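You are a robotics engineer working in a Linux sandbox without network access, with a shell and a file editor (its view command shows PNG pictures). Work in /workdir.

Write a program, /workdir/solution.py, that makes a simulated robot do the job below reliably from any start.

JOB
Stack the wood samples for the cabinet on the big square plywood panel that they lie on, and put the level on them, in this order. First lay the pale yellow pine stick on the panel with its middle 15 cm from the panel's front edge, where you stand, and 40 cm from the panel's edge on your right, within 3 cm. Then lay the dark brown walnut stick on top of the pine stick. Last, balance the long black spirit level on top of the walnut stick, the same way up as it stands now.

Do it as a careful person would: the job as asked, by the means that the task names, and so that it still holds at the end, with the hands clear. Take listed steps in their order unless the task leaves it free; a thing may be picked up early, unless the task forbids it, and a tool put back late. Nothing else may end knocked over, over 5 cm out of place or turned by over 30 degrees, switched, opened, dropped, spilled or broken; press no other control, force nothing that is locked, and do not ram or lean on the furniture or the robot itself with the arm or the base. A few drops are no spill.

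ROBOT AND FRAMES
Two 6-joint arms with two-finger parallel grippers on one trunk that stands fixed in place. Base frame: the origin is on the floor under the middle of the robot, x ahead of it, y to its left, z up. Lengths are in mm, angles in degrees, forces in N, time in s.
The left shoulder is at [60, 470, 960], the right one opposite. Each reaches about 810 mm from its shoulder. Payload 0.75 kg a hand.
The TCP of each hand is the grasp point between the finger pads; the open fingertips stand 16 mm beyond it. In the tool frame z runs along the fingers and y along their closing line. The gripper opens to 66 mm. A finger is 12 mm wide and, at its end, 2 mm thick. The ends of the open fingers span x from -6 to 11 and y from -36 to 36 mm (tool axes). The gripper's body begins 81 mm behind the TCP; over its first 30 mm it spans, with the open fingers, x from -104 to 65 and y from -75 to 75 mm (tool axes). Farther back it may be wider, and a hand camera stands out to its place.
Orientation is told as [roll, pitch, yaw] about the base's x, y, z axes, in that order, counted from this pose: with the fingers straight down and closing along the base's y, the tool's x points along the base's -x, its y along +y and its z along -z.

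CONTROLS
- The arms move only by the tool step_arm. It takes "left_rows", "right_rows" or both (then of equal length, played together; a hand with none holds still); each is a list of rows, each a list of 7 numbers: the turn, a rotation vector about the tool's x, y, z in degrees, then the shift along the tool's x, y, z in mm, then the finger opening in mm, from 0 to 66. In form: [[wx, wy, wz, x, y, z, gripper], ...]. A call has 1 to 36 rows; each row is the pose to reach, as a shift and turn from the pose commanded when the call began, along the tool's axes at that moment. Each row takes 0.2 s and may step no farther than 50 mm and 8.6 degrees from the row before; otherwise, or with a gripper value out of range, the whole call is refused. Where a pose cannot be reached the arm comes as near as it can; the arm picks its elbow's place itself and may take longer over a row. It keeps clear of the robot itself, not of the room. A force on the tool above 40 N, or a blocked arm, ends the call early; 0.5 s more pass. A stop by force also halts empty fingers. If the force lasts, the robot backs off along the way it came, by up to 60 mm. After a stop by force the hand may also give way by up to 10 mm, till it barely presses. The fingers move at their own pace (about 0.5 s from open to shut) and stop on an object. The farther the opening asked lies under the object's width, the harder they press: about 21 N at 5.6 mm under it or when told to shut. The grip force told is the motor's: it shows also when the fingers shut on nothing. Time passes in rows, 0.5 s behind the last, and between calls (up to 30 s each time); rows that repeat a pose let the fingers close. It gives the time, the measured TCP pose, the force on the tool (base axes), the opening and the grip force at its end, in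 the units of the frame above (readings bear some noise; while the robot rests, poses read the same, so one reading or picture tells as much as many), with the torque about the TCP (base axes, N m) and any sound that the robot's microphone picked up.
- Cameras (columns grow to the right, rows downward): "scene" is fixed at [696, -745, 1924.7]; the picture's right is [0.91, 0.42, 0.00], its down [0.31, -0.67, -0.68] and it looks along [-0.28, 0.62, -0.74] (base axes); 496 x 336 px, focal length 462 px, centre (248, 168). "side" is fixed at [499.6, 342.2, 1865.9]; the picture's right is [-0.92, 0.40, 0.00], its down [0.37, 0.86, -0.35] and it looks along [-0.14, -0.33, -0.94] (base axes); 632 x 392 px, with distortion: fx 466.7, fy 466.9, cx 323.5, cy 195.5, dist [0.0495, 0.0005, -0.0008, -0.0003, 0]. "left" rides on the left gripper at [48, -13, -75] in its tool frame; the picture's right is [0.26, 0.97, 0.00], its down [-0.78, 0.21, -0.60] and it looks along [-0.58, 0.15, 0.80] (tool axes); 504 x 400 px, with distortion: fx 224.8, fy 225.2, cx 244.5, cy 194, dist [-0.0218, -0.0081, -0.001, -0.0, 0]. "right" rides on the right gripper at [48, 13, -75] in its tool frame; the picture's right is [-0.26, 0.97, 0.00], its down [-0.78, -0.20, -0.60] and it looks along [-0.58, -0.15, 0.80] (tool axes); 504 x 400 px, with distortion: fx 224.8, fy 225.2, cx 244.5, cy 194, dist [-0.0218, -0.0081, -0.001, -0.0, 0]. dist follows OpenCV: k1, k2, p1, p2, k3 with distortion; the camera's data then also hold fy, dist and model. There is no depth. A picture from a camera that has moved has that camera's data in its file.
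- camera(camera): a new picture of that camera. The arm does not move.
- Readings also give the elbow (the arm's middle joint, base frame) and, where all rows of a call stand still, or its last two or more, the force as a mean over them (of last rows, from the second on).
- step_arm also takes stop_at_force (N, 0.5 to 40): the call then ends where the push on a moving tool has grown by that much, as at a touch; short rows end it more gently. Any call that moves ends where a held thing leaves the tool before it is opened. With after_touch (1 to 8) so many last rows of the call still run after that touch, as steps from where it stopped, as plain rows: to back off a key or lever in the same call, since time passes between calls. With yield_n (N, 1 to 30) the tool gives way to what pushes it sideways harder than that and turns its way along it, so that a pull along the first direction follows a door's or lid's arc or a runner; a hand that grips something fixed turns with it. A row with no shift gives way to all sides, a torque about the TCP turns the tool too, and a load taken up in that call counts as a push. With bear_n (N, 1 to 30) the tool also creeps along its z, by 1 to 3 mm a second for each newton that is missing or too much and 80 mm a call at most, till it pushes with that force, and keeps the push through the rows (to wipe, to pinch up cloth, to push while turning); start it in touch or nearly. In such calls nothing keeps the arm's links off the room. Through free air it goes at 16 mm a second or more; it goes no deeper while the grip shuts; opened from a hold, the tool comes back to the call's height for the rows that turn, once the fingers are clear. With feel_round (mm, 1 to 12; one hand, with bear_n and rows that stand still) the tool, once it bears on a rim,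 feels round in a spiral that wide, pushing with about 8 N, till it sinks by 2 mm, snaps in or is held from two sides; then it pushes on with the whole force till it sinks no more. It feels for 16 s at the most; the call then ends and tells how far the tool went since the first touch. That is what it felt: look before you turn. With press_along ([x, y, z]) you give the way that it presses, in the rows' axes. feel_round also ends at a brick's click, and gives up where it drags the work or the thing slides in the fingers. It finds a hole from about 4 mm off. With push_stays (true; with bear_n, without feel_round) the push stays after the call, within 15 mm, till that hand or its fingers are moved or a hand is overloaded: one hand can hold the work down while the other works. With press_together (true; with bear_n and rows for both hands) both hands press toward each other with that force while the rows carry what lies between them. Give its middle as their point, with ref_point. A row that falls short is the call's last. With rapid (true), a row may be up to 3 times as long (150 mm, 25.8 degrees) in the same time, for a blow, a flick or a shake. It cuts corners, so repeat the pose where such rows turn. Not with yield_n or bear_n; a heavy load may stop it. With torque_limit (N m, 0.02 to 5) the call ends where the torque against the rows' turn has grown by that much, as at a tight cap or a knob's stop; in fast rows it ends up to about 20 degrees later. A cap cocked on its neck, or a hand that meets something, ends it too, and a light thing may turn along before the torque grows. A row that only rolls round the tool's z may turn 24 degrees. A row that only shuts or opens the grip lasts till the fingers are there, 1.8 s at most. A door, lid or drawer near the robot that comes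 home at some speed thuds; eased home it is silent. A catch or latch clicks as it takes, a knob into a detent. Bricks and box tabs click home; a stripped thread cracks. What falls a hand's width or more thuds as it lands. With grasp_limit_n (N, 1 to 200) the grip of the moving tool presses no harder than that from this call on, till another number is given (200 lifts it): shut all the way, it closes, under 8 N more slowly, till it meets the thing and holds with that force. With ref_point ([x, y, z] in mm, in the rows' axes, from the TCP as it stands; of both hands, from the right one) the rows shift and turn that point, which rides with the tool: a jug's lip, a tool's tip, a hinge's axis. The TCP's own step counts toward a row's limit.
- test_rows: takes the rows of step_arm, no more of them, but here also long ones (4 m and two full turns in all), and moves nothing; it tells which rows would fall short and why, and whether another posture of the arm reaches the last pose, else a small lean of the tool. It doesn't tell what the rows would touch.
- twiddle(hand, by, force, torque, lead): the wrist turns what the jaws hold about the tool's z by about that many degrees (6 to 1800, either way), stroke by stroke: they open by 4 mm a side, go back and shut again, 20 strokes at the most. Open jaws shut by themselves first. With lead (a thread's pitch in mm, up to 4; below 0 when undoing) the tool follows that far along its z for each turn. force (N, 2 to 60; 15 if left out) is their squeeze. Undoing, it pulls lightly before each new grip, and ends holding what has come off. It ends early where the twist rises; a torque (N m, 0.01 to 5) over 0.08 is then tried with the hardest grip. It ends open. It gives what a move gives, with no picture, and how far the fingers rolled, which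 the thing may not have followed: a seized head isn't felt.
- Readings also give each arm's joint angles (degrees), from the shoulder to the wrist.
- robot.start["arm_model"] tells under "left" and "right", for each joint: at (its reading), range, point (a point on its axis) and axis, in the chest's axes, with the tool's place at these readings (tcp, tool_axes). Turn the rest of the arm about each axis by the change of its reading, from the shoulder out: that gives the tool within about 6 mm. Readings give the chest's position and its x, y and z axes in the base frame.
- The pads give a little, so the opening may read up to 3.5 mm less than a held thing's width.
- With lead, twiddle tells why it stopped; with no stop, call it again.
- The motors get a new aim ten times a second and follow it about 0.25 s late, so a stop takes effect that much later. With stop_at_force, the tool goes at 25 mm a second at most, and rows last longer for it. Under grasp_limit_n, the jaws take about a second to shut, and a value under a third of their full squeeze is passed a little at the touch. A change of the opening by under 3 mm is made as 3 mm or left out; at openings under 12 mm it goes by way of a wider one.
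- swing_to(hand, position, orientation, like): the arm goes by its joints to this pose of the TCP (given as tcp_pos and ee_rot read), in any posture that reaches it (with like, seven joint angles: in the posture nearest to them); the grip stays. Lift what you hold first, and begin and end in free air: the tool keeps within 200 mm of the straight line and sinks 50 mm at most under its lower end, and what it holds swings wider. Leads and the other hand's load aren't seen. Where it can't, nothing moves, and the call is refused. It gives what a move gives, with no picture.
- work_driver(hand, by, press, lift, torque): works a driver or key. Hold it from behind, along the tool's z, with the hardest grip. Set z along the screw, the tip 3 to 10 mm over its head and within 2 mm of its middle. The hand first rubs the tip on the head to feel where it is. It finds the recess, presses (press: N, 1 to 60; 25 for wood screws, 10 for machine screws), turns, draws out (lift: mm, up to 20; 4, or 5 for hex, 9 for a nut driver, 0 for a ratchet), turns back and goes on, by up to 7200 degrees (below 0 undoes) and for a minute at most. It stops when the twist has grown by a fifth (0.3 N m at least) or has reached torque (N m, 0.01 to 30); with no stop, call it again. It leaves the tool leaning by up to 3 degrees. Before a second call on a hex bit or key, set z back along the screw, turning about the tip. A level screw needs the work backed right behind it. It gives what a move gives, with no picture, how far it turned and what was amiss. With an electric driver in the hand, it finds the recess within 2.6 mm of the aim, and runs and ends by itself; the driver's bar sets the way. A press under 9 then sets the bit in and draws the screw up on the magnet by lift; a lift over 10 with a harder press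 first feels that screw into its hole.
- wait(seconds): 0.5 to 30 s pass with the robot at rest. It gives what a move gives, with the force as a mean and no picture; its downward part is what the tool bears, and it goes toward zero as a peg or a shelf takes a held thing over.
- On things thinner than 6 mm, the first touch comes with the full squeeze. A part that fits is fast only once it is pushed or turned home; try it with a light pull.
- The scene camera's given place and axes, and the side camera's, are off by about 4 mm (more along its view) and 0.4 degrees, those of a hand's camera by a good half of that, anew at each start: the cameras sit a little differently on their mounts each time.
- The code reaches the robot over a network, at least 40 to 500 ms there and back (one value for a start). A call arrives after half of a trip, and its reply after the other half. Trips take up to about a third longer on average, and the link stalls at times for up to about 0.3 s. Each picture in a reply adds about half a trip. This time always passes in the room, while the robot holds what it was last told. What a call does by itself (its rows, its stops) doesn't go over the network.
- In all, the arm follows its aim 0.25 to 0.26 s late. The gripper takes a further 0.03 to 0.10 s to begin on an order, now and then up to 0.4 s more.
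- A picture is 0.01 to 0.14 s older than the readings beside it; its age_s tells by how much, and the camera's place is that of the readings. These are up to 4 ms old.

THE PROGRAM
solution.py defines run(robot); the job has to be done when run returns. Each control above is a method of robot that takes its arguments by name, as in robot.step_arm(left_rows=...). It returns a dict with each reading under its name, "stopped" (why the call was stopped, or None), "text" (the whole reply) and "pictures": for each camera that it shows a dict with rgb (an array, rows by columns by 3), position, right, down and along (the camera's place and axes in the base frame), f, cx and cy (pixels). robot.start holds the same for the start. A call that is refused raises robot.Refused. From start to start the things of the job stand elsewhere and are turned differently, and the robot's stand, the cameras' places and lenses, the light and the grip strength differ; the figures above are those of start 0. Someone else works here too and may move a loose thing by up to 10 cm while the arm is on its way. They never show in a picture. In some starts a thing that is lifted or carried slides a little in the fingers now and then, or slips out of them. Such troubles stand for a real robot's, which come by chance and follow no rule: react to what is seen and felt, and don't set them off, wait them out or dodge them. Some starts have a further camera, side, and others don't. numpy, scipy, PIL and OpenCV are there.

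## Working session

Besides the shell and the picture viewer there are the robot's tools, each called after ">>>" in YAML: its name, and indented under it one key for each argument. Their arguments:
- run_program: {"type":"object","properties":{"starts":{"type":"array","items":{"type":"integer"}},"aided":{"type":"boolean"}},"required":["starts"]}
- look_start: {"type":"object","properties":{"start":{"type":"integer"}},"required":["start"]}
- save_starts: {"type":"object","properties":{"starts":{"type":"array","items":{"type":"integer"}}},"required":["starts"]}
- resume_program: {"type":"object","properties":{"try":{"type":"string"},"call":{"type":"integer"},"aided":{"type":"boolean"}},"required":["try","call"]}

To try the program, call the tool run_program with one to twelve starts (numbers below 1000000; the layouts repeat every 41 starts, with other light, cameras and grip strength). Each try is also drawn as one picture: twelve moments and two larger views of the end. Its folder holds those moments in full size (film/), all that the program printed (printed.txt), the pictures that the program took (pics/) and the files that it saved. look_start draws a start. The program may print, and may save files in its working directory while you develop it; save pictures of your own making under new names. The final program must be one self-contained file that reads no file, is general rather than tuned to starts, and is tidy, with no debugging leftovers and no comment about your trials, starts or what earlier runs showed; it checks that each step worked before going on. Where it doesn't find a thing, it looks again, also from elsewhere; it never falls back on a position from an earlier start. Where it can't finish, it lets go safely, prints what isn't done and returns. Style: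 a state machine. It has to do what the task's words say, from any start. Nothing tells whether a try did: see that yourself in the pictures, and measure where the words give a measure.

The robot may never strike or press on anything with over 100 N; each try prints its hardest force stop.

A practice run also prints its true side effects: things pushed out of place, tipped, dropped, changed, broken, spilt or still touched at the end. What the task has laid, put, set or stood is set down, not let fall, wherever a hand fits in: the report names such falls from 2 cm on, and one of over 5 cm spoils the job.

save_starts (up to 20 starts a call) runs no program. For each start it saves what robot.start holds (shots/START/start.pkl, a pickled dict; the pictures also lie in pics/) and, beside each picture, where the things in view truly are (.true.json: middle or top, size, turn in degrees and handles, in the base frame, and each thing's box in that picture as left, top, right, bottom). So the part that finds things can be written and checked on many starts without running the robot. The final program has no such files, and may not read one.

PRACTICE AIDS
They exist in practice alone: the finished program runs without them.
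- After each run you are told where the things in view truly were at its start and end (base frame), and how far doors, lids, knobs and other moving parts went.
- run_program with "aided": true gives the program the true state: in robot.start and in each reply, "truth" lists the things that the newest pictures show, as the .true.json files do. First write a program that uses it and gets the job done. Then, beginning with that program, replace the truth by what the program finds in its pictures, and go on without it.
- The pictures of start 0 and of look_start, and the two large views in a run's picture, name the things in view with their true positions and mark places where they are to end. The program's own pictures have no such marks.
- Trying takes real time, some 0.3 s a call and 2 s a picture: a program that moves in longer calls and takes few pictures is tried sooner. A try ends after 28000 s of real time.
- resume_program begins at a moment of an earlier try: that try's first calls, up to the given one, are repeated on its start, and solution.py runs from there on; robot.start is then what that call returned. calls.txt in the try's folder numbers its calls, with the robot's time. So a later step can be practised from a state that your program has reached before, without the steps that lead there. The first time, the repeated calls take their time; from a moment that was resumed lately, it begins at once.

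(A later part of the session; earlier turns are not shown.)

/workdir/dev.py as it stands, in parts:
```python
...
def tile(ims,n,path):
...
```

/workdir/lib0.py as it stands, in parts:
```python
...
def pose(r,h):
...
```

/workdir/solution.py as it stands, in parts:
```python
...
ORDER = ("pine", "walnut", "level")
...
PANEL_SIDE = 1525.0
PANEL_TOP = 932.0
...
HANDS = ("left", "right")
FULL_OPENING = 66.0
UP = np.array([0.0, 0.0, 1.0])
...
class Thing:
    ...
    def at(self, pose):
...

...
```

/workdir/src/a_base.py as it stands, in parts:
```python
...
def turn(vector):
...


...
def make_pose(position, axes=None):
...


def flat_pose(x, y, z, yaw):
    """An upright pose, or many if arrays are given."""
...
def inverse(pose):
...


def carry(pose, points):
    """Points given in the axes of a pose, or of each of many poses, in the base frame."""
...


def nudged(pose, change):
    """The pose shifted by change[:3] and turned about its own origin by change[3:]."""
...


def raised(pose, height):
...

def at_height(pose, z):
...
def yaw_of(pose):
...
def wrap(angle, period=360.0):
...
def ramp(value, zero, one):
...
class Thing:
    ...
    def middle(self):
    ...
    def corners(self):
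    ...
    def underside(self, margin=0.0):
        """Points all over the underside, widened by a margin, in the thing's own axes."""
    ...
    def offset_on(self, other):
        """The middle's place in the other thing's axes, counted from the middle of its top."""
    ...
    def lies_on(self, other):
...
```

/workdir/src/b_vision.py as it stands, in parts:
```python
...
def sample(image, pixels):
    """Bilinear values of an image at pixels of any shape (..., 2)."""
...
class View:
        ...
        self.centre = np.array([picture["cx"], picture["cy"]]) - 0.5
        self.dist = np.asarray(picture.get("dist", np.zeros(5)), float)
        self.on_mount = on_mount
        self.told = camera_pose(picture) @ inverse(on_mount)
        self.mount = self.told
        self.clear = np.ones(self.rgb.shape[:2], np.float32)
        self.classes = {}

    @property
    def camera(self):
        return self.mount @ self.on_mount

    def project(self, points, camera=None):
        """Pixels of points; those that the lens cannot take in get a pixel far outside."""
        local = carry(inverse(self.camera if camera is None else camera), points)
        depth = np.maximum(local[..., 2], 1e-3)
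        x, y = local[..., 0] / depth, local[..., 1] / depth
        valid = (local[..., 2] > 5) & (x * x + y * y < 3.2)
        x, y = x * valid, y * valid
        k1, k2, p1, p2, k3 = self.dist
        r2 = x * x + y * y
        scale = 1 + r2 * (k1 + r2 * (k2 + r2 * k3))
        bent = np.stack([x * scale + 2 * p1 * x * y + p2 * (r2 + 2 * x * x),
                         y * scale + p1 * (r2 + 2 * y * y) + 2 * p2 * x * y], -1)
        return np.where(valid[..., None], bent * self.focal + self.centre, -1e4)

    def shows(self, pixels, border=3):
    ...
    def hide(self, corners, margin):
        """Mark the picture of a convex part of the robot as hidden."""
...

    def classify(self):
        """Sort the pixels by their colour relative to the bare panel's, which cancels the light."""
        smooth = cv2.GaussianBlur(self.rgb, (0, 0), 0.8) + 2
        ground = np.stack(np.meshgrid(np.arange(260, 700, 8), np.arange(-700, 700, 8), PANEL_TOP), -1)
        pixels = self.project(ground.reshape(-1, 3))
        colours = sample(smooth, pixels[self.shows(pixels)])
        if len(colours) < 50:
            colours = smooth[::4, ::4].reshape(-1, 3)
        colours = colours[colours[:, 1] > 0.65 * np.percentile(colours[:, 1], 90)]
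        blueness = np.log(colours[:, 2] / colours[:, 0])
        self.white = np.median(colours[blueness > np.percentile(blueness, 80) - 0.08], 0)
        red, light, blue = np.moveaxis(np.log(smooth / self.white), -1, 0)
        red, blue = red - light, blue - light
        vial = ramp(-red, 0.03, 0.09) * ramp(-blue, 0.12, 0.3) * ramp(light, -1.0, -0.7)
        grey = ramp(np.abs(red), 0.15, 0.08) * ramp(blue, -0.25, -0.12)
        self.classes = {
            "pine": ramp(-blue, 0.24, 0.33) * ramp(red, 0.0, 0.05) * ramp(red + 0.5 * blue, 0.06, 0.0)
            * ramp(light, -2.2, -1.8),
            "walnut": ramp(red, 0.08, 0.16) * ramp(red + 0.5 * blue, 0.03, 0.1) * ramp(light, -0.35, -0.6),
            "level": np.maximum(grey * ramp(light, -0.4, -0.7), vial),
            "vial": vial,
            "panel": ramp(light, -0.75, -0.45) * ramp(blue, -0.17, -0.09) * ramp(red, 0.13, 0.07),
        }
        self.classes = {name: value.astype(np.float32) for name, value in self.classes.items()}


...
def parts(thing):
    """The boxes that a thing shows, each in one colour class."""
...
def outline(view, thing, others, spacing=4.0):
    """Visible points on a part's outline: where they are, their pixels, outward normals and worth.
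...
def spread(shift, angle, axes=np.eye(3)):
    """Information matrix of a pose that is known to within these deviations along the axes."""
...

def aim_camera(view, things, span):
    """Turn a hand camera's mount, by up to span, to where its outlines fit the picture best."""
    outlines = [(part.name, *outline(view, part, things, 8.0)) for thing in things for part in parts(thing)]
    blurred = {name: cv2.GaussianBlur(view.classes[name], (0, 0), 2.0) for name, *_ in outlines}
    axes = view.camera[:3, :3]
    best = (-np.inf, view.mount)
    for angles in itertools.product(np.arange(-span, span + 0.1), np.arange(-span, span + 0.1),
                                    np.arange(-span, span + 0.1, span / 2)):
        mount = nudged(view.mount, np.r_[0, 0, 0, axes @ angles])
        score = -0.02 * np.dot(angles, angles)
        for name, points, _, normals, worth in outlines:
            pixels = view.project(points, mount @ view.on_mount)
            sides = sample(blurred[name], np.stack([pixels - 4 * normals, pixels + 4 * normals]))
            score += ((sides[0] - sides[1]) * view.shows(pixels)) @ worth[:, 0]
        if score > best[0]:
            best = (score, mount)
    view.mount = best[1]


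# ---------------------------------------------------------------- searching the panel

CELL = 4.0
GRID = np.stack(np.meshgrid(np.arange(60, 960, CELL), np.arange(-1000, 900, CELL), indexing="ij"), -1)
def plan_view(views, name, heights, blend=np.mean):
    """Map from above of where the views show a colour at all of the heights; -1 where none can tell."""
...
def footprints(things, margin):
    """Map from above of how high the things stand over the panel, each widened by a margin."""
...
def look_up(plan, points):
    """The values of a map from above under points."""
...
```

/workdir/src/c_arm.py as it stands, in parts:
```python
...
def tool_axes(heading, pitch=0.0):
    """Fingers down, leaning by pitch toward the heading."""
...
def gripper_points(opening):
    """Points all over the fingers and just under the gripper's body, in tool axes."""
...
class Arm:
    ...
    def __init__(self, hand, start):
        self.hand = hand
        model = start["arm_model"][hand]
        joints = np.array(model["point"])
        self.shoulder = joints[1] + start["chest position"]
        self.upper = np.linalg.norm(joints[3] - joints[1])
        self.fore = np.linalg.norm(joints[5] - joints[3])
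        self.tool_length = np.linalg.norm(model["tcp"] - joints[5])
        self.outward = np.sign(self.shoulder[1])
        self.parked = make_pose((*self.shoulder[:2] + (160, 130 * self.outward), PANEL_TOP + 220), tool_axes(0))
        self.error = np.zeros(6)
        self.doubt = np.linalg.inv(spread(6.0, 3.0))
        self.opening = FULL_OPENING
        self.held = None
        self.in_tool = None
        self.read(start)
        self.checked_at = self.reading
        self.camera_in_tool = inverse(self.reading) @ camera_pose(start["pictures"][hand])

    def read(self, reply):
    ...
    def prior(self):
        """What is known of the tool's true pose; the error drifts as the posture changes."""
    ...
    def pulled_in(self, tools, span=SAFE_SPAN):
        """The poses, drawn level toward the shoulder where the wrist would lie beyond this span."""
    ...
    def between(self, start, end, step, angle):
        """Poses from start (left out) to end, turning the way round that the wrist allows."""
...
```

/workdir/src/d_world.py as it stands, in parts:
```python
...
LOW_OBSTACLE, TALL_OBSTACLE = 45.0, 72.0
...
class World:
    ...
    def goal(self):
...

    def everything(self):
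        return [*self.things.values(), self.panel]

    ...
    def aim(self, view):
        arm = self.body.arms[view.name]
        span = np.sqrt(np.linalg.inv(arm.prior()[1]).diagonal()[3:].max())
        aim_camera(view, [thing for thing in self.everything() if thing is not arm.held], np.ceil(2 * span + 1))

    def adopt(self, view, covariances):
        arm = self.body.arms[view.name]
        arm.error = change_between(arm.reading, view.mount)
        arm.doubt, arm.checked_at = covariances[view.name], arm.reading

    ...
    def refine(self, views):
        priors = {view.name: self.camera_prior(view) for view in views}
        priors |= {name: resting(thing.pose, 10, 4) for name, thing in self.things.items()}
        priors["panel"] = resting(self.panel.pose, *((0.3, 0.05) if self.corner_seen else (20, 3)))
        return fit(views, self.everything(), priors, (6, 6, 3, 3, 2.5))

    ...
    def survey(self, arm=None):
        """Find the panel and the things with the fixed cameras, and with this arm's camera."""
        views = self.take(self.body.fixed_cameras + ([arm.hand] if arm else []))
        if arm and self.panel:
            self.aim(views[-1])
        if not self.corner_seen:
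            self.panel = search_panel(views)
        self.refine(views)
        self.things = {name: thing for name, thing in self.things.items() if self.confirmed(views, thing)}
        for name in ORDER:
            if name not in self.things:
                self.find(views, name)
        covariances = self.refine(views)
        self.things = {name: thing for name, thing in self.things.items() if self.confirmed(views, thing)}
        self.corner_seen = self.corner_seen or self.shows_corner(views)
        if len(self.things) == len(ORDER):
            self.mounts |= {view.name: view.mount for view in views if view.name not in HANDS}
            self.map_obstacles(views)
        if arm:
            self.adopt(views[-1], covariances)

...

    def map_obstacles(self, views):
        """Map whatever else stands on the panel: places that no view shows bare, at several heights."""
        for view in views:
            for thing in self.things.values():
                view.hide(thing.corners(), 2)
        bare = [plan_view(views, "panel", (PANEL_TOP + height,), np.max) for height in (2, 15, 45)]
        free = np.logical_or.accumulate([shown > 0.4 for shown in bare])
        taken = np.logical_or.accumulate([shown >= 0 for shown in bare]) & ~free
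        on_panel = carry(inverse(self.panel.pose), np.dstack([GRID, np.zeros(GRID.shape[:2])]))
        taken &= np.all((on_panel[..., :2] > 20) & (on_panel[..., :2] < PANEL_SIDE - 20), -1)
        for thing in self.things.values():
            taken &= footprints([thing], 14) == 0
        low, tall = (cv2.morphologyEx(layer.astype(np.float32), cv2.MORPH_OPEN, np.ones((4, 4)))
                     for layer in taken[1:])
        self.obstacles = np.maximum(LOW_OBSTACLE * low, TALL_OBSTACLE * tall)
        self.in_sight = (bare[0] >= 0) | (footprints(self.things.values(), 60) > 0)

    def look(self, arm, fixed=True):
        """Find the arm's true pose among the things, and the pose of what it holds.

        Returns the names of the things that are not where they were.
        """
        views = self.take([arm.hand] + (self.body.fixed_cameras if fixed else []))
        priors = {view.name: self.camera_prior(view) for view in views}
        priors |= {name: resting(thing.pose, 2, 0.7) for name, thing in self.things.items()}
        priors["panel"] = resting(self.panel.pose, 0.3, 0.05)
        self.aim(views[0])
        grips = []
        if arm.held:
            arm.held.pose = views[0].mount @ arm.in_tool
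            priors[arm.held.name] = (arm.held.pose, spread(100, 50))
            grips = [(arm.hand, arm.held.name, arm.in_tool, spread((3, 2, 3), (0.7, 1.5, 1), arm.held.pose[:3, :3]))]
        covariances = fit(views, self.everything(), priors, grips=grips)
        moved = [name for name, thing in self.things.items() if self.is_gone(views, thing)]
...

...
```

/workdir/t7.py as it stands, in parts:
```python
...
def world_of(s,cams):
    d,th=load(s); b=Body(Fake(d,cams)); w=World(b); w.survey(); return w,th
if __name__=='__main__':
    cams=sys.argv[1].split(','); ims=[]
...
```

View /workdir/v/a.png

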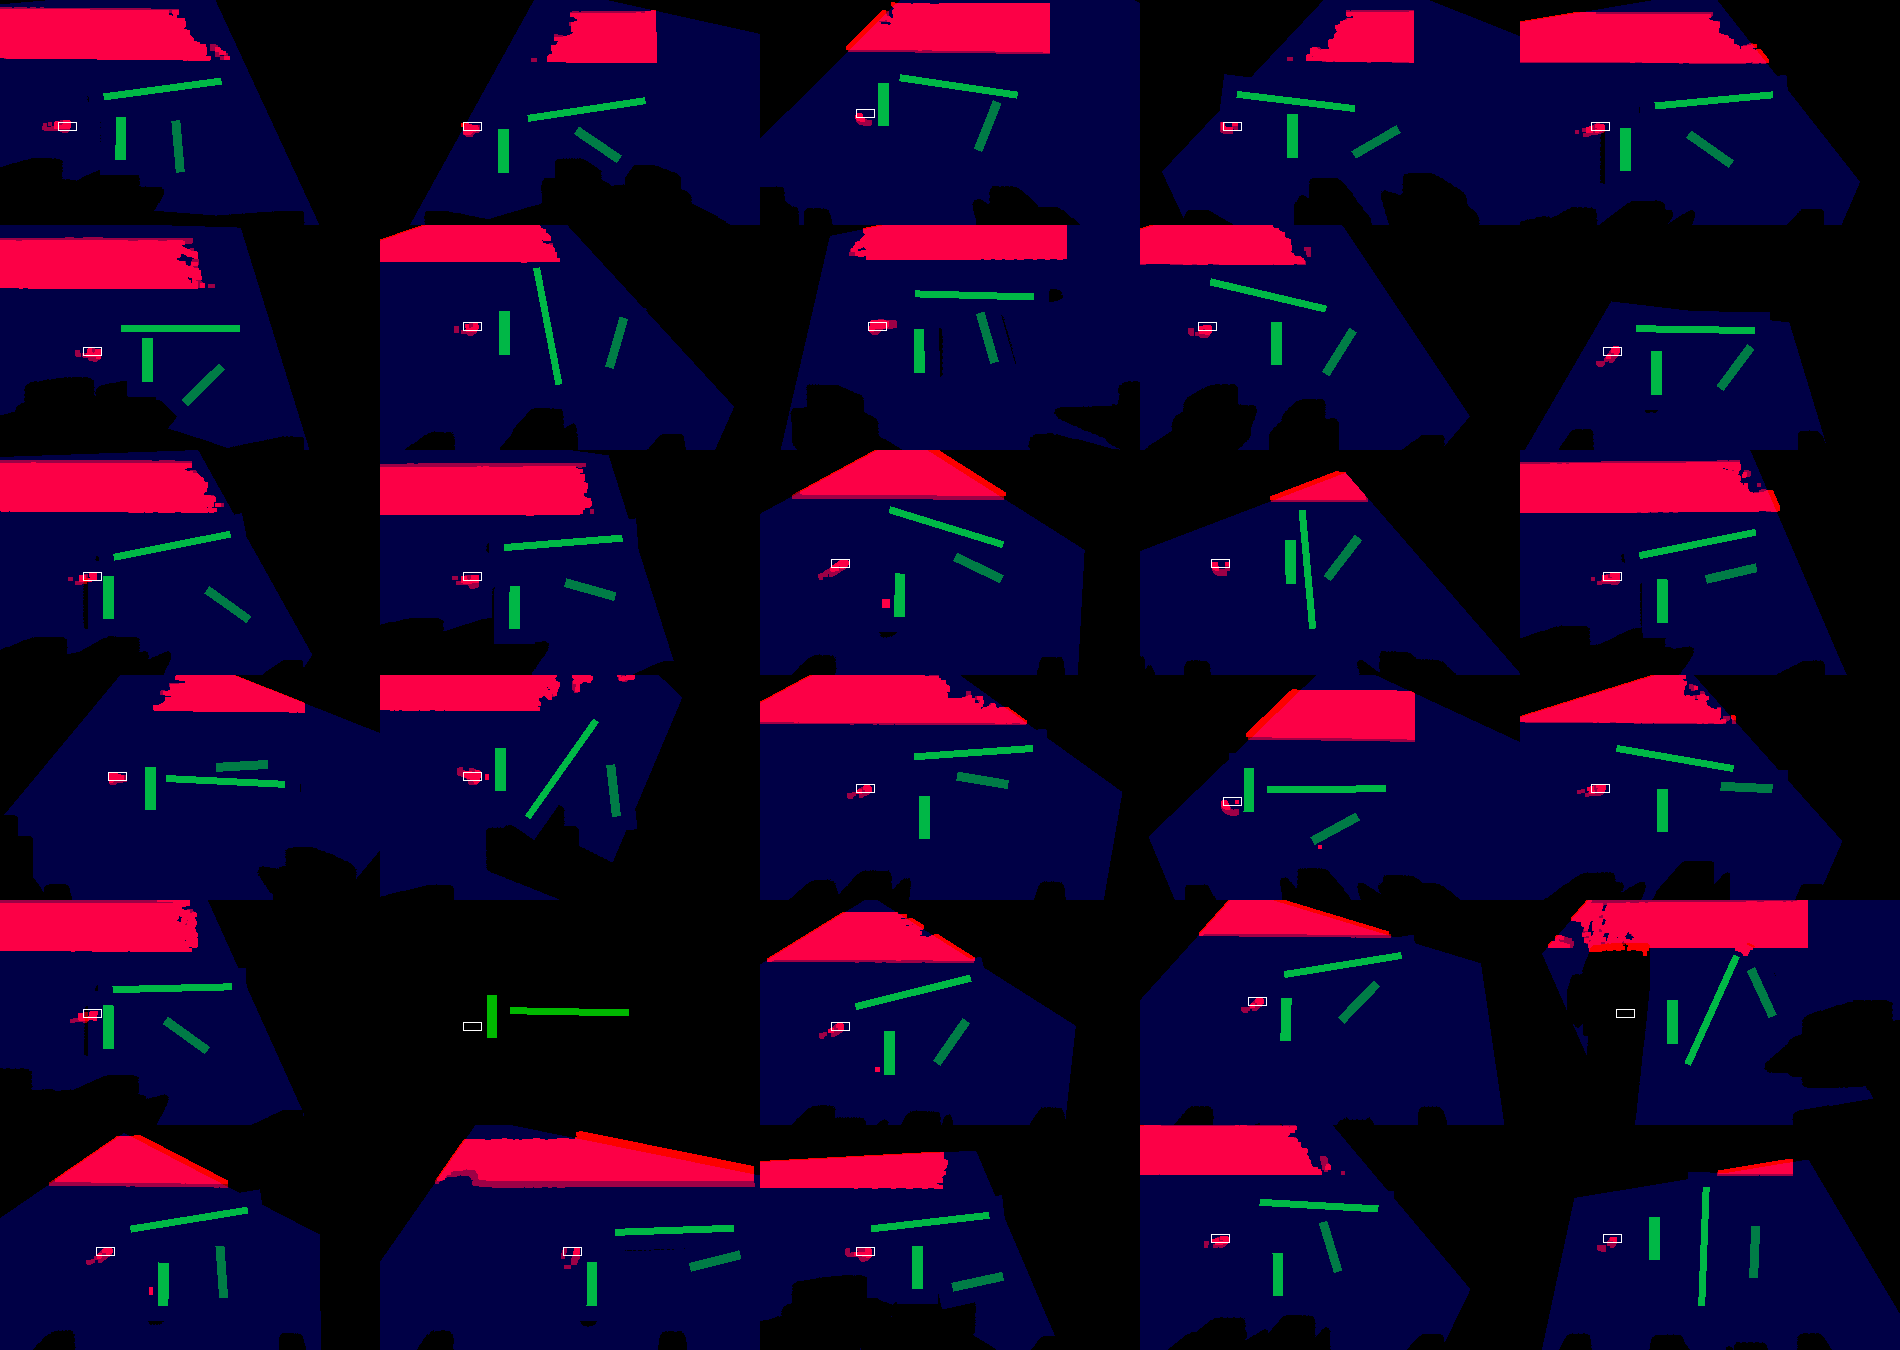

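```bash
cd /workdir && python - <<'EOF'
s=open('src/d_world.py').read()
old=s[s.index("    def map_obstacles("):s.index("    def look(")]
new='''    def map_obstacles(self, views):
        """Map whatever else stands on the panel: places that no view shows bare, at several heights."""
        for view in views:
            for thing in self.things.values():
                view.hide(thing.corners(), 2)
            view.fill_patches()
        bare = [plan_view(views, "panel", (PANEL_TOP + height,), np.max) for height in (2, 15, 45)]
        free = np.logical_or.accumulate([shown > 0.4 for shown in bare])
        taken = np.logical_or.accumulate([shown >= 0 for shown in bare]) & ~free
        on_panel = carry(inverse(self.panel.pose), np.dstack([GRID, np.zeros(GRID.shape[:2])]))[..., :2]
        within = np.all((on_panel > 20) & (on_panel < PANEL_SIDE - 20), -1)
        taken &= within & (footprints(self.things.values(), 12) == 0)
        low = cv2.morphologyEx(taken[1].astype(np.uint8), cv2.MORPH_OPEN, np.ones((3, 3)))
        _, labels, stats, _ = cv2.connectedComponentsWithStats(low)
        low = (low > 0) & (stats[labels, cv2.CC_STAT_AREA] * CELL ** 2 > 1000)
        self.obstacles = np.where(low, np.where(taken[2], TALL_OBSTACLE, LOW_OBSTACLE), 0).astype(np.float32)
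        for label in np.flatnonzero(stats[1:, cv2.CC_STAT_WIDTH] * CELL > 250) + 1:
            # Boards lie across the panel; they may go on where they are out of sight.
            behind = on_panel[..., 0] > np.percentile(on_panel[labels == label, 0], 1)
            self.obstacles = np.maximum(self.obstacles, np.float32(LOW_OBSTACLE) * behind)
        self.in_sight = (bare[0] >= 0) | (footprints(self.things.values(), 60) > 0)

'''
s=s.replace(old,new)
old=s[s.index("        span = np.sqrt(np.linalg.inv(arm.prior()"):s.index("    def adopt(")]
s=s.replace(old,'''        aim_camera(view, [thing for thing in self.everything() if thing is not arm.held], arm.prior()[1])

''')
s=s.replace('''        if len(self.things) == len(ORDER):
            self.mounts |= {view.name: view.mount for view in views if view.name not in HANDS}
            self.map_obstacles(views)
''','''        if len(self.things) == len(ORDER):
            self.map_obstacles(views)
            if self.corner_seen and len(views) > 1:
                self.mounts |= {view.name: view.mount for view in views if view.name not in HANDS}
''')
s=s.replace('''    def everything(self):''','''    @property
    def complete(self):
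        return len(self.things) == len(ORDER) and bool(self.mounts)

    def everything(self):''')
s=s.replace("((0.3, 0.05) if self.corner_seen else (20, 3))","((0.3, 0.05) if self.mounts else (20, 3))")
open('src/d_world.py','w').write(s)

s=open('src/b_vision.py').read()
s=s.replace('''    def classify(self):''','''    def fill_patches(self):
        """Take light spots within a small patch of something else for part of it, not for bare panel."""
        other = ((self.classes["panel"] < 0.4) & (self.clear > 0)).astype(np.uint8)
        for contour in cv2.findContours(other, cv2.RETR_LIST, cv2.CHAIN_APPROX_SIMPLE)[0]:
            if max(cv2.boundingRect(contour)[2:]) < 70:
                cv2.fillConvexPoly(self.classes["panel"], cv2.convexHull(contour), 0)

    def classify(self):''')
s=s.replace("local = carry(inverse(self.camera if camera is None else camera), points)","local = carry(np.linalg.inv(self.camera if camera is None else camera), points)")
old=s[s.index("def aim_camera("):s.index("# ---------------------------------------------------------------- searching the panel")]
new='''def aim_camera(view, things, information):
    """Move a hand camera's mount, within its doubt, to where the outlines fit the picture best."""
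    outlines = [(part.name, *outline(view, part, things, 10.0)) for thing in things for part in parts(thing)]
    root = np.linalg.cholesky(np.linalg.inv(information))
    random = np.random.default_rng(0)
    leaders = np.zeros((1, 6))
    for scatter, blur in ((1.2, 5.0), (0.5, 4.0), (0.25, 2.5), (0.12, 1.5)):
        draws = np.vstack([leaders, random.choice(leaders, 1500) + scatter * random.standard_normal((1500, 6))])
        changes = draws @ root.T
        mounts = np.tile(np.eye(4), (len(draws), 1, 1))
        mounts[:, :3, :3] = turn(changes[:, 3:]) @ view.mount[:3, :3]
        mounts[:, :3, 3] = view.mount[:3, 3] + changes[:, :3]
        scores = -0.3 * (draws ** 2).sum(1)
        for name, points, _, normals, worth in outlines:
            pixels = view.project(points, mounts @ view.on_mount)
            depth = 1.5 * blur * normals / np.linalg.norm(normals, axis=1, keepdims=True)
            inner, outer = sample(cv2.GaussianBlur(view.classes[name], (0, 0), blur),
                                  np.stack([pixels - depth, pixels + depth]))
            scores += ((inner - outer) * view.shows(pixels)) @ worth[:, 0]
        leaders = draws[np.argsort(-scores)[:12]]
    view.mount = nudged(view.mount, root @ leaders[0])


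'''
s=s.replace(old,new)
open('src/b_vision.py','w').write(s)
s=open('src/c_arm.py').read()
s=s.replace("spread(6.0, 3.0)","spread(9.0, 2.5)")
open('src/c_arm.py','w').write(s)
EOF
cat > src/e_plan.py <<'EOF'


# ---------------------------------------------------------------- planning

GRASP_DEPTH = {"pine": 13.0, "walnut": 5.0, "level": 13.0}  # of the grasp point, under the thing's top
FINGERTIP_DROP = 19.0  # of the fingertips' lowest corner, under the grasp point
ROLLS = np.array([0.0, -14.0, 14.0, -28.0, 28.0, -41.0, 41.0])  # a rolled grasp reaches farther; only for dragging
LIFT_COST, DRAG_COST = 1.0, 0.9
GOAL_TOLERANCE = 15.0
SPOTS = flat_pose(*np.meshgrid(np.arange(290, 700, 35), np.arange(-850, 700, 50), 0.0, np.arange(0, 360, 15),
                               indexing="ij")).reshape(-1, 2, 12, 4, 4)


def hover_height(thing):
    """How far over its grasp the tool has to be for the fingertips to clear the thing."""
    return GRASP_DEPTH[thing.name] + FINGERTIP_DROP + 8


def rolled(roll):
    return make_pose(np.zeros(3), turn([roll, 0, 0]))


class Holds:
    """The ways to hold a thing: with which arm, how far from its middle, and how pitched."""

    def __init__(self, thing, arms):
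        end = thing.size[0] / 2 - 30
        ways = [(shift, pitch, True) for shift in (0, -18, 18, -36) for pitch in (0, 12, 24, 34)]
        ways += [(shift, pitch, False) for shift in (-end, -0.5 * end - 15) for pitch in (0, 18, 34)]
        table = list(itertools.product(arms.values(), ways))
        height = thing.size[2] / 2 - GRASP_DEPTH[thing.name]
        self.hover = make_pose(UP * hover_height(thing))
        self.arms = [arm for arm, _ in table]
        self.tools = np.array([make_pose((shift, 0, height), tool_axes(0, pitch)) for _, (shift, pitch, _) in table])
        self.lift_costs = np.array([LIFT_COST + abs(shift) / 200 + (pitch / 60) ** 2 if lifts else np.inf
                                    for _, (shift, pitch, lifts) in table])
        self.drag_costs = np.array([DRAG_COST + (pitch / 70) ** 2 for _, (_, pitch, _) in table])
        self.spots = SPOTS.copy()
        self.spots[..., 2, 3] = PANEL_TOP + thing.size[2] / 2
        self.spot_costs = self.reach_costs(self.spots, 12.0)

    def reach_costs(self, poses, margin=0.0):
        """What reaching each hold costs with the thing at each pose; holds come last."""
        slack = np.stack([arm.slack(poses @ (self.hover @ tool)) for arm, tool in zip(self.arms, self.tools)], -1)
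        return np.where(slack > margin, 0.3 * ramp(slack, 50, 0) ** 2, np.inf)


@dataclass(eq=False)
class Move:
    """Take a thing from where it is to a target pose."""
    thing: Thing
    arm: Arm
    hold: np.ndarray  # the tool's pose in the thing's axes
    roll: float
    target: np.ndarray
    dragged: bool
    cost: float
    support: str = None  # the name of the thing that it is to lie on
    opening: float = FULL_OPENING
    release_opening: float = FULL_OPENING
    travel_z: float = 0.0  # of the tool

    def grasp(self, pose, above=0.0):
        return pose @ rolled(self.roll) @ raised(self.hold, above)


class Surroundings:
    """What a thing and the hand that moves it must keep clear of."""

    def __init__(self, fixed, others):
        self.tight, self.roomy = (np.maximum(heights, footprints(others, margin)) for margin, heights in fixed)

    def clear(self, points, roomy=False, headroom=0.0):
        """Whether each set of points passes over everything that stands on the panel."""
        heights = look_up(self.roomy if roomy else self.tight, points)
        return np.all((heights == 0) | (points[..., 2] > PANEL_TOP + heights + headroom), -1)

    def opening_for(self, thing, tool):
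        """How wide the fingers may open round the thing here, and what a tight place costs."""
        for room, roomy, cost in ((30, True, 0.0), (30, False, 0.2), (18, False, 0.6)):
            opening = min(FULL_OPENING, thing.size[1] + room)
            if self.clear(carry(tool, gripper_points(opening)), roomy):
                return opening, cost
        return FULL_OPENING, np.inf


def layers_done(things, goal):
    """How many things, from the pine up, lie as they should."""
    pine, walnut, level = (things[name] for name in ORDER)
    checks = [np.linalg.norm(pine.middle[:2] - goal[:2]) < GOAL_TOLERANCE and pine.top < PANEL_TOP + 55]
    for upper, lower in ((walnut, pine), (level, walnut)):
        along, across, _ = upper.offset_on(lower)
        checks.append(upper.lies_on(lower) and abs(along) < 30 and abs(across) < 0.3 * lower.size[1])
    return (checks + [False]).index(False)


class Planner:
    """Searches for the cheapest sequence of moves that builds the stack.

    The stack may have any heading.  Things that are in the way, or that no hand can take straight to
    the stack, are first lifted or dragged to another spot.
    """

    def __init__(self, world):
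        self.world = world
        self.arms = world.body.arms
        self.holds = {}
        self.fixed = self.values = self.sizes = None

    def prepare(self):
        heights = self.world.obstacles.copy()
        for arm in self.arms.values():
            heights[np.linalg.norm(GRID - arm.shoulder[:2], axis=-1) < 100] = 500
        discs = {3.0: 3, 12.0: 7}
        self.fixed = [(margin, cv2.dilate(heights, cv2.getStructuringElement(cv2.MORPH_ELLIPSE, (cells, cells))))
                      for margin, cells in discs.items()]
        self.values = {}

    def holds_of(self, thing):
        key = (thing.name, *thing.size)
        if key not in self.holds:
            self.holds[key] = Holds(thing, self.arms)
        return self.holds[key]

    def surroundings(self, things, *left_out):
        return Surroundings(self.fixed, [thing for name, thing in things.items() if name not in left_out])

    def stack(self, things, done, yaw):
        """All things as they are to lie in the end."""
        stack = {name: things[name] for name in ORDER[:done]}
        below = things[ORDER[done - 1]] if done else None
        for name in ORDER[done:]:
            place = (*below.middle[:2], below.top) if below else self.world.goal
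            below = stack[name] = things[name].at(raised(flat_pose(*place, yaw), things[name].size[2] / 2))
        return stack

    def on_panel(self, thing, poses):
        ends = carry(inverse(self.world.panel.pose) @ poses, np.array([[-0.3], [0.3]]) * thing.size * (1, 0, 0))
        return np.all((ends[..., :2] > 25) & (ends[..., :2] < PANEL_SIDE - 25), (-1, -2))

    def onward_costs(self, thing, target):
        """What it costs at least to finish with a thing: once it is in each hold, and from each spot."""
        key = (thing.name, *np.round(target[:3, 3]), round(yaw_of(target)))
        if key not in self.values:
            holds = self.holds_of(thing)
            reach = holds.spot_costs + np.where(self.on_panel(thing, holds.spots), 0, np.inf)[..., None]
            direct = holds.lift_costs + holds.reach_costs(np.array([target, target @ END_FOR_END])).min(0)
            held = direct
            for _ in range(3):
                spot = (reach + held).min((1, 3))
                via = (reach + spot[:, None, :, None]).min((0, 1, 2)) + holds.drag_costs
                held = np.minimum(direct, via)
            self.values[key] = direct, via, spot
        return self.values[key]

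    def source_costs(self, thing):
        """What each hold costs where the thing lies: by end, roll and hold."""
        poses = np.array([[thing.pose @ end @ rolled(roll) for roll in ROLLS] for end in (np.eye(4), END_FOR_END)])
        return self.holds_of(thing).reach_costs(poses) + (np.abs(ROLLS)[:, None] / 32) ** 2

    def estimates(self, things, done, yaw):
        """For each thing still to be stacked, a guess at its cost as it lies, and if it is moved first."""
        stack = self.stack(things, done, yaw)
        guesses = {}
        for index, name in list(enumerate(ORDER))[done:]:
            direct, via, _ = self.onward_costs(things[name], stack[name].pose)
            source = self.source_costs(things[name])
            site = footprints([stack[other] for other in ORDER[done:index]], 10)
            in_way = look_up(site, carry(things[name].pose, things[name].underside())).any()
            moved = (source + via).min()
            guesses[name] = (moved if in_way else min(moved, (source[:, 0] + direct).min()), moved)
        return guesses

    def complete(self, move, around, at_target):
        """Check a move against what is in the way, and fill in its openings, height and cost."""
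        thing, arm = move.thing, move.arm
        start, end = move.grasp(thing.pose), move.target @ move.hold
        move.opening, tight_start = around.opening_for(thing, start)
        move.release_opening, tight_end = at_target.opening_for(thing, end)
        move.cost += tight_start + tight_end
        if not np.isfinite(move.cost):
            return False
        if move.dragged:
            tools = arm.between(start, end, 10, 2)
            fits = (arm.slack(tools).min() > 0 and around.clear(carry(tools, gripper_points(thing.size[1]))).all()
                    and around.clear(carry(tools @ inverse(move.hold), thing.underside())).all())
            move.travel_z = start[2, 3]
            return fits
        body = np.vstack([carry(inverse(move.hold), thing.underside()), gripper_points(thing.size[1])])
        for rise in np.arange(0, 90, 15):
            move.travel_z = max(start[2, 3], end[2, 3]) + 26 + rise
            up, over = at_height(start, move.travel_z), at_height(end, move.travel_z)
            across = arm.pulled_in(arm.between(up, over, 20, 3))
            ends = arm.pulled_in(np.vstack([arm.between(start, up, 10, 3), arm.between(end, over, 10, 3)]))
            if (arm.slack(across).min() > -1 and around.clear(carry(across, body), True, 22).all()
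                    and around.clear(carry(ends, body)).all()):
                move.cost += rise / 300
                return True
        return False

    def travel_cost(self, start, ends):
        turned = np.abs(wrap(yaw_of(ends) - yaw_of(start)))
        return np.linalg.norm(ends[..., :2, 3] - start[..., :2, 3], axis=-1) / 2500 + turned / 500

    def stacking(self, things, done, yaw):
        """The best move that lays the next thing on the stack, as a list of one or none."""
        name = ORDER[done]
        thing, target = things[name], self.stack(things, done, yaw)[name].pose
        around, at_target = self.surroundings(things, name), self.surroundings(things, name, *ORDER[:done])
        if not at_target.clear(carry(target, thing.underside()), True, 12):
            return []
        holds = self.holds_of(thing)
        starts, ends = (np.array([pose, pose @ END_FOR_END]) for pose in (thing.pose, target))
        costs = (holds.reach_costs(starts)[:, None] + holds.reach_costs(ends) + holds.lift_costs
                 + self.travel_cost(starts[:, None], ends)[..., None])
        found = []
        for first, last, hold in zip(*np.unravel_index(np.argsort(costs, None), costs.shape)):
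            if costs[first, last, hold] >= min([move.cost for move in found] + [np.inf]):
                break
            move = Move(thing.at(starts[first]), holds.arms[hold], holds.tools[hold], 0.0, ends[last], False,
                        costs[first, last, hold], ORDER[done - 1] if done else None)
            if self.complete(move, around, at_target):
                found.append(move)
        return sorted(found, key=lambda move: move.cost)[:1]

    def shifting(self, things, done, yaw, name):
        """A few good moves that take a thing to another spot on the panel."""
        thing, holds, stack = things[name], self.holds_of(things[name]), self.stack(things, done, yaw)
        around = self.surroundings(things, name)
        site = [stack[other] for other in ORDER[done:ORDER.index(name)]]
        kept_free = Surroundings(self.fixed, [other for other in things.values() if other is not thing] + site)
        spots = holds.spots[:, 0]
        onward = self.onward_costs(thing, stack[name].pose)[2].copy()
        near = np.isfinite(onward)
        onward[near] += (np.where(kept_free.clear(carry(spots[near], thing.underside(10)), True), 0, np.inf)
                         + 0.3 * ~kept_free.clear(carry(spots[near], thing.underside(32)), True)
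                         + 0.8 * ~look_up(self.world.in_sight, carry(spots[near], thing.underside())).all(-1))
        usable = np.broadcast_to(np.isfinite(onward)[:, None], holds.spots.shape[:3])
        spots, reach = holds.spots[usable], holds.spot_costs[usable]
        onward = np.broadcast_to(onward[:, None], usable.shape)[usable]
        starts = np.array([thing.pose, thing.pose @ END_FOR_END])
        source = self.source_costs(thing)
        for index in zip(*np.nonzero(np.isfinite(source))):
            tool = starts[index[0]] @ rolled(ROLLS[index[1]]) @ holds.tools[index[2]]
            source[index] += np.where(np.isfinite(around.opening_for(thing, tool)[1]), 0, np.inf)
        moves = []
        for dragged in (True, False) if thing.corners()[:, 2].min() < PANEL_TOP + 5 else (False,):
            first = source.min(1) + holds.drag_costs if dragged else source[:, 0] + holds.lift_costs
            costs = first[:, None] + reach + self.travel_cost(starts[:, None], spots)[..., None]
            best = costs.argmin(2)
            totals = costs.min(2) + onward
            ends, places = np.unravel_index(np.argsort(totals, None)[:np.isfinite(totals).sum()], totals.shape)
            if dragged:
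                smooth = self.slides(thing, starts[ends], spots[places], holds.tools[best[ends, places], 0, 3], around)
                ends, places = ends[smooth], places[smooth]
            found = []
            for end, place in list(zip(ends, places))[:150]:
                if len(found) < 2 and all(self.travel_cost(move.target, spots[place]) > 0.08 for move in found):
                    hold = best[end, place]
                    roll = ROLLS[source[end, :, hold].argmin()] if dragged else 0.0
                    move = Move(thing.at(starts[end]), holds.arms[hold], holds.tools[hold], roll, spots[place],
                                dragged, costs[end, place, hold])
                    if self.complete(move, around, around):
                        found.append(move)
            moves += found
        return moves

    def slides(self, thing, starts, ends, shifts, around):
        """Which drags, each gripped at its shift from the middle, keep well clear and on the panel."""
        swing = wrap(yaw_of(ends) - yaw_of(starts))
        grips = [poses[:, :3, 3] + shifts[:, None] * poses[:, :3, 0] for poses in (starts, ends)]
        good = np.abs(swing) < 95
        for share in np.linspace(0.08, 0.92, 11):
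            poses = flat_pose(*(grips[0] + share * (grips[1] - grips[0]))[good].T,
                              yaw_of(starts[good]) + share * swing[good])
            poses[:, :3, 3] -= shifts[good, None] * poses[:, :3, 0]
            good[good] = around.clear(carry(poses, thing.underside(6 * min(1.0, 3 * share))), True) & self.on_panel(thing, poses)
        return good

    def plan(self, patience=400):
        """The moves that finish the job, or None."""
        self.prepare()
        things = dict(self.world.things)
        done = layers_done(things, self.world.goal)
        queue, serial = [], itertools.count()

        def offer(things, done, yaw, moves):
            spent = sum(move.cost for move in moves)
            guesses = self.estimates(things, done, yaw)
            ahead = sum(as_it_lies for as_it_lies, _ in guesses.values())
            options = [(ahead, None)] + [(ahead + moved - as_it_lies + 0.01, name)
                                         for name, (as_it_lies, moved) in guesses.items()]
            for guess, name in options:
                if np.isfinite(guess):
                    heapq.heappush(queue, (spent + 1.3 * guess, next(serial), things, done, yaw, moves, name))

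        for layers in range(1, done + 1):
            offer(things, layers, yaw_of(things[ORDER[layers - 1]].pose), [])
        for yaw in range(0, 180, 10):
            offer(things, 0, yaw, [])
        for _ in range(patience):
            if not queue:
                break
            *_, things, done, yaw, moves, name = heapq.heappop(queue)
            if done == len(ORDER):
                return moves
            thing = things[name or ORDER[done]]
            if any(other.lies_on(thing) for other in things.values()):
                continue
            for move in self.shifting(things, done, yaw, name) if name else self.stacking(things, done, yaw):
                offer(things | {thing.name: thing.at(move.target)}, done + (name is None), yaw, moves + [move])
        return None
EOF
cat > t8.py <<'EOF'
import sys,time
from t7 import *
def describe(m):
    return '%s %s %s s%d p%d r%d o%d/%d ->(%d,%d,%d) z%d c%.1f'%(m.thing.name[0],m.arm.hand[0].upper(),'drag' if m.dragged else 'lift',m.hold[0,3],round(np.degrees(np.arccos(-m.hold[2,2]))),m.roll,m.opening,m.release_opening,*m.target[:2,3],yaw_of(m.target),m.travel_z-(m.grasp(m.thing.pose))[2,3],m.cost)
def picture(w,moves,s):
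    im=np.dstack([w.in_sight*60,footprints(w.things.values(),0)*3,w.obstacles*3.5]).astype(np.uint8)
    for i,m in enumerate(moves or []):
        c=(m.thing.at(m.target).corners()[:,:2]-GRID[0,0])/CELL
        cv2.polylines(im,[cv2.convexHull(c[:,::-1].round().astype(np.int32))],True,(255,255,0) if m.dragged else (255,255,255),1)
        p=(np.array([m.grasp(m.thing.pose)[:2,3],(m.target@m.hold)[:2,3]])-GRID[0,0])/CELL
        cv2.arrowedLine(im,tuple(p[0,::-1].astype(int)),tuple(p[1,::-1].astype(int)),(0,200,255),1)
    im=im[::-1,::-1][:,70:450].copy(); cv2.putText(im,str(s),(5,215),0,0.6,(255,255,255)); return im
if __name__=='__main__':
    cams=sys.argv[1].split(','); ims=[]; holds={}
    for s in ([int(x) for x in sys.argv[2].split(',')] if len(sys.argv)>2 else STARTS):
        w,th=world_of(s,cams)
        if len(w.things)<3: print(s,'lost'); continue
        t0=time.time(); P=Planner(w); P.holds=holds; moves=P.plan()
        print(s,'%.1fs'%(time.time()-t0),' | '.join(describe(m) for m in moves) if moves else None,flush=True)
        ims.append(picture(w,moves,s))
    tile(ims,5,'v/a.png')
EOF
timeout 550 python t8.py scene,side
```

```text
0 1.1s p L lift s0 p12 r0 o66/66 ->(404,67,-20) z26 c1.2 | w L lift s0 p34 r0 o62/62 ->(404,67,-20) z71 c1.6 | l L drag s-206 p0 r14 o54/54 ->(535,350,-90) z0 c1.3 | l L lift s0 p24 r0 o54/54 ->(404,67,-20) z102 c1.5
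1 1.1s w R drag s0 p0 r0 o62/62 ->(395,-300,59) z0 c1.0 | p L lift s0 p34 r0 o66/66 ->(403,-33,-90) z26 c1.7 | w R lift s0 p24 r0 o62/62 ->(403,-33,90) z72 c1.4 | l R lift s0 p34 r0 o54/54 ->(403,-33,90) z103 c1.6
2 1.8s l R drag s-206 p18 r-14 o54/54 ->(605,-300,75) z0 c1.3 | p L drag s0 p24 r0 o66/66 ->(360,-50,-75) z0 c1.6 | p R lift s-18 p12 r0 o66/66 ->(448,-81,29) z56 c1.4 | w R lift s0 p24 r0 o62/62 ->(448,-81,29) z71 c1.3 | l R lift s0 p34 r0 o54/54 ->(448,-81,29) z102 c1.6
3 0.8s p L lift s0 p34 r0 o66/66 ->(408,-27,-90) z26 c1.6 | w R lift s0 p24 r0 o62/62 ->(408,-27,90) z72 c1.4 | l R drag s-206 p34 r0 o54/54 ->(500,-100,75) z0 c1.3 | l R lift s-36 p24 r0 o54/54 ->(408,-27,90) z103 c1.5
4 0.9s w R drag s-36 p0 r0 o62/62 ->(325,-50,119) z0 c1.0 | p L lift s0 p24 r0 o66/66 ->(403,23,-50) z26 c1.4 | w L lift s0 p24 r0 o62/62 ->(403,23,-50) z72 c1.3 | l L drag s-206 p18 r14 o54/54 ->(500,100,-59) z0 c1.3 | l L lift s-18 p24 r0 o54/54 ->(403,23,-50) z103 c1.4
5 0.8s p L lift s0 p34 r0 o66/66 ->(401,-31,-90) z26 c1.6 | w R lift s0 p24 r0 o62/62 ->(401,-31,90) z71 c1.4 | l R drag s-206 p0 r-14 o54/54 ->(500,-150,90) z0 c1.2 | l R lift s0 p34 r0 o54/54 ->(401,-31,90) z102 c1.4
6 2.1s l R drag s-206 p18 r0 o54/54 ->(535,-100,14) z0 c1.0 | p L drag s-36 p12 r0 o66/66 ->(395,50,-90) z0 c1.2 | p R lift s-18 p34 r0 o66/66 ->(501,-34,20) z26 c1.9 | w R lift s-18 p34 r0 o62/62 ->(501,-34,20) z71 c1.6 | l R drag s-206 p0 r0 o54/54 ->(535,-200,45) z0 c1.0 | l R lift s-36 p34 r0 o54/54 ->(501,-34,20) z102 c1.8
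7 1.2s p L drag s-55 p18 r0 o66/66 ->(395,0,-90) z0 c1.2 | w R drag s-72 p0 r0 o62/62 ->(500,-300,14) z0 c0.9 | p R lift s0 p24 r0 o66/66 ->(510,-140,40) z26 c1.4 | w R lift s0 p24 r0 o62/62 ->(510,-140,40) z72 c1.3 | l R drag s-206 p0 r-28 o54/54 ->(570,-300,59) z0 c1.8 | l R lift s0 p24 r0 o54/54 ->(510,-140,40) z103 c1.4
8 0.9s p L lift s0 p24 r0 o66/66 ->(502,72,-40) z26 c1.4 | w R drag s-72 p0 r-14 o62/62 ->(395,-50,105) z0 c1.3 | w L lift s0 p34 r0 o62/62 ->(502,72,-40) z72 c1.5 | l L drag s-118 p0 r41 o54/54 ->(570,150,-30) z0 c2.7 | l L lift s-36 p24 r0 o54/54 ->(502,72,-40) z103 c1.5
9 0.8s p L lift s0 p34 r0 o66/66 ->(404,-34,-90) z26 c1.7 | w R lift s-18 p24 r0 o62/62 ->(404,-34,90) z71 c1.4 | l R drag s-206 p18 r0 o54/54 ->(500,-150,90) z0 c1.2 | l R lift s0 p34 r0 o54/54 ->(404,-34,90) z102 c1.4
10 1.3s p L lift s0 p34 r0 o66/66 ->(403,-33,-70) z26 c1.6 | w R lift s0 p24 r0 o62/62 ->(403,-33,110) z71 c1.6 | l L drag s-206 p18 r0 o54/54 ->(500,50,-59) z0 c1.1 | l L lift s-18 p34 r0 o54/54 ->(403,-33,-70) z102 c1.6
11 1.0s w R drag s-18 p0 r0 o62/62 ->(465,-200,75) z0 c0.9 | p L lift s0 p34 r0 o66/66 ->(398,-30,-90) z26 c1.6 | w R lift s0 p24 r0 o62/62 ->(398,-30,90) z72 c1.3 | l R drag s-206 p18 r-14 o54/54 ->(500,-150,90) z0 c1.3 | l R lift s0 p34 r0 o54/54 ->(398,-30,90) z103 c1.4
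12 0.9s p L lift s0 p34 r0 o66/66 ->(453,16,-100) z26 c1.8 | w R lift s-18 p34 r0 o62/62 ->(453,16,80) z72 c1.7 | l R drag s-206 p18 r-14 o54/54 ->(535,-100,75) z0 c1.2 | l R lift s-36 p34 r0 o54/54 ->(453,16,80) z103 c1.8
13 2.8s l L lift s-18 p34 r0 o54/54 ->(500,200,0) z71 c2.1 | w R drag s-51 p0 r14 o62/62 ->(360,-100,-59) z0 c1.3 | p L lift s0 p34 r0 o66/66 ->(450,10,-50) z26 c1.5 | w L lift s-18 p34 r0 o62/62 ->(450,10,-50) z71 c1.5 | l L lift s-18 p34 r0 o54/54 ->(450,10,-50) z102 c1.6
14 1.3s w R drag s-72 p0 r0 o62/62 ->(500,-250,105) z0 c1.0 | p L lift s0 p34 r0 o66/66 ->(405,-32,-90) z26 c1.7 | w R lift s0 p24 r0 o62/62 ->(405,-32,90) z72 c1.4 | l L drag s-206 p34 r0 o54/54 ->(500,-100,-90) z0 c1.2 | l R lift s0 p34 r0 o54/54 ->(405,-32,90) z103 c1.5
15 2.1s l R drag s-206 p0 r0 o54/54 ->(430,-350,105) z0 c1.0 | p L drag s-55 p18 r0 o66/66 ->(395,50,-90) z0 c1.2 | p R lift s0 p34 r0 o66/66 ->(504,-129,80) z26 c1.6 | w R lift s0 p34 r0 o62/62 ->(504,-129,80) z72 c1.7 | l R lift s0 p34 r0 o54/54 ->(504,-129,80) z103 c1.6
16 9.3s l L drag s-206 p18 r0 o54/54 ->(570,100,-30) z0 c1.0 | l L drag s-206 p0 r0 o54/54 ->(395,50,-90) z0 c1.1 | p L drag s-55 p34 r0 o66/66 ->(465,0,-90) z0 c1.6 | p R lift s-18 p34 r0 o66/66 ->(510,-31,50) z26 c1.9 | w R lift s-18 p34 r0 o62/62 ->(510,-31,50) z72 c1.6 | l R lift s-18 p34 r0 o54/54 ->(510,-31,50) z103 c2.0
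17 0.8s p R lift s-36 p34 r0 o66/66 ->(458,-80,40) z26 c1.9 | w R lift s0 p24 r0 o62/62 ->(458,-80,40) z72 c1.3 | l R drag s-206 p0 r-28 o54/54 ->(570,-300,75) z0 c1.8 | l R lift s-18 p24 r0 o54/54 ->(458,-80,40) z103 c1.5
18 0.8s p L lift s0 p24 r0 o66/66 ->(399,-27,-70) z71 c2.1 | w L lift s-18 p34 r0 o50/62 ->(399,-27,-70) z72 c2.1 | l R lift s-36 p34 r0 o54/54 ->(399,-27,110) z103 c2.1
19 0.8s p L lift s0 p34 r0 o66/66 ->(457,14,-90) z26 c1.7 | w R lift s-36 p34 r0 o62/62 ->(457,14,90) z72 c1.8 | l L drag s-206 p0 r28 o54/54 ->(465,200,-30) z0 c1.9 | l L lift s-36 p34 r0 o54/54 ->(457,14,-90) z103 c1.9
20 0.9s w R drag s-72 p18 r0 o62/62 ->(360,100,59) z0 c1.1 | p L lift s-18 p34 r0 o66/66 ->(451,-28,-50) z56 c1.7 | w L lift s-18 p34 r0 o62/62 ->(451,-28,-50) z72 c1.7 | l L drag s-206 p18 r14 o54/54 ->(535,50,-59) z0 c1.4 | l L lift s-36 p34 r0 o54/54 ->(451,-28,-50) z103 c1.7
21 1.6s p L drag s0 p0 r0 o66/66 ->(360,200,0) z0 c1.2 | p L lift s0 p34 r0 o66/66 ->(403,-31,-90) z26 c1.7 | w R lift s0 p24 r0 o62/62 ->(403,-31,90) z72 c1.3 | l R lift s-18 p34 r0 o54/54 ->(403,-31,90) z103 c1.6
22 0.8s p L lift s0 p24 r0 o66/66 ->(403,21,-50) z26 c1.3 | w L lift s-36 p24 r0 o62/62 ->(403,21,-50) z71 c1.6 | l L drag s-206 p18 r0 o54/54 ->(500,100,-59) z0 c1.0 | l L lift s-18 p24 r0 o54/54 ->(403,21,-50) z102 c1.4
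23 0.9s p L drag s-55 p18 r0 o66/66 ->(395,0,-90) z0 c1.2 | w R drag s-72 p0 r14 o62/62 ->(430,-300,-45) z0 c1.2 | p R lift s0 p24 r0 o66/66 ->(504,-128,40) z26 c1.4 | w R lift s0 p24 r0 o62/62 ->(504,-128,40) z71 c1.4 | l R drag s-206 p0 r-41 o54/54 ->(570,-250,59) z0 c2.8 | l R lift s-18 p24 r0 o54/54 ->(504,-128,40) z102 c1.4
24 8.9s l L drag s-206 p18 r0 o54/54 ->(500,0,-14) z0 c1.0 | l R drag s-206 p0 r14 o54/54 ->(465,-200,29) z0 c1.4 | p L drag s-55 p18 r0 o66/66 ->(360,-50,-75) z0 c1.2 | p R lift s0 p24 r0 o66/66 ->(461,-84,0) z26 c1.4 | w R lift s0 p24 r0 o62/62 ->(461,-84,0) z72 c1.4 | l R lift s0 p34 r0 o54/54 ->(461,-84,0) z103 c1.5
25 0.8s p R lift s0 p34 r0 o66/66 ->(404,-81,40) z26 c1.7 | l R drag s-206 p18 r-14 o54/54 ->(535,-200,75) z0 c1.4 | w R lift s-36 p24 r0 o62/62 ->(404,-81,40) z71 c1.7 | l R lift s0 p24 r0 o54/54 ->(404,-81,40) z102 c1.3
26 0.8s p R lift s0 p0 r0 o66/66 ->(399,-431,20) z26 c1.2 | w R lift s0 p0 r0 o62/62 ->(399,-431,20) z71 c1.3 | l R lift s0 p0 r0 o54/54 ->(399,-431,20) z102 c1.2
27 0.8s p L lift s-36 p34 r0 o66/66 ->(403,-73,-90) z26 c1.8 | w R lift s0 p12 r0 o62/62 ->(403,-73,90) z71 c1.2 | l R drag s-206 p18 r-14 o54/54 ->(500,-200,90) z0 c1.5 | l R lift s0 p24 r0 o54/54 ->(403,-73,90) z102 c1.3
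28 0.9s w R drag s-72 p18 r0 o62/62 ->(360,-50,105) z0 c1.2 | p L lift s-18 p24 r0 o66/66 ->(453,12,-40) z56 c1.5 | w L lift s0 p34 r0 o62/62 ->(453,12,-40) z72 c1.5 | l L drag s-206 p18 r28 o54/54 ->(535,100,-59) z0 c2.0 | l L lift s-18 p34 r0 o54/54 ->(453,12,-40) z103 c1.6
29 0.9s l L drag s-206 p0 r-14 o54/54 ->(360,100,-90) z0 c1.3 | p L lift s-36 p34 r0 o66/66 ->(452,-24,-100) z26 c2.1 | w R lift s0 p34 r0 o62/62 ->(452,-24,80) z72 c1.6 | l R lift s-18 p34 r0 o54/54 ->(452,-24,80) z103 c2.0/workdir/_mod.py:1205: RuntimeWarning: invalid value encountered in scalar subtract
  options = [(ahead, None)] + [(ahead + moved - as_it_lies + 0.01, name)
```

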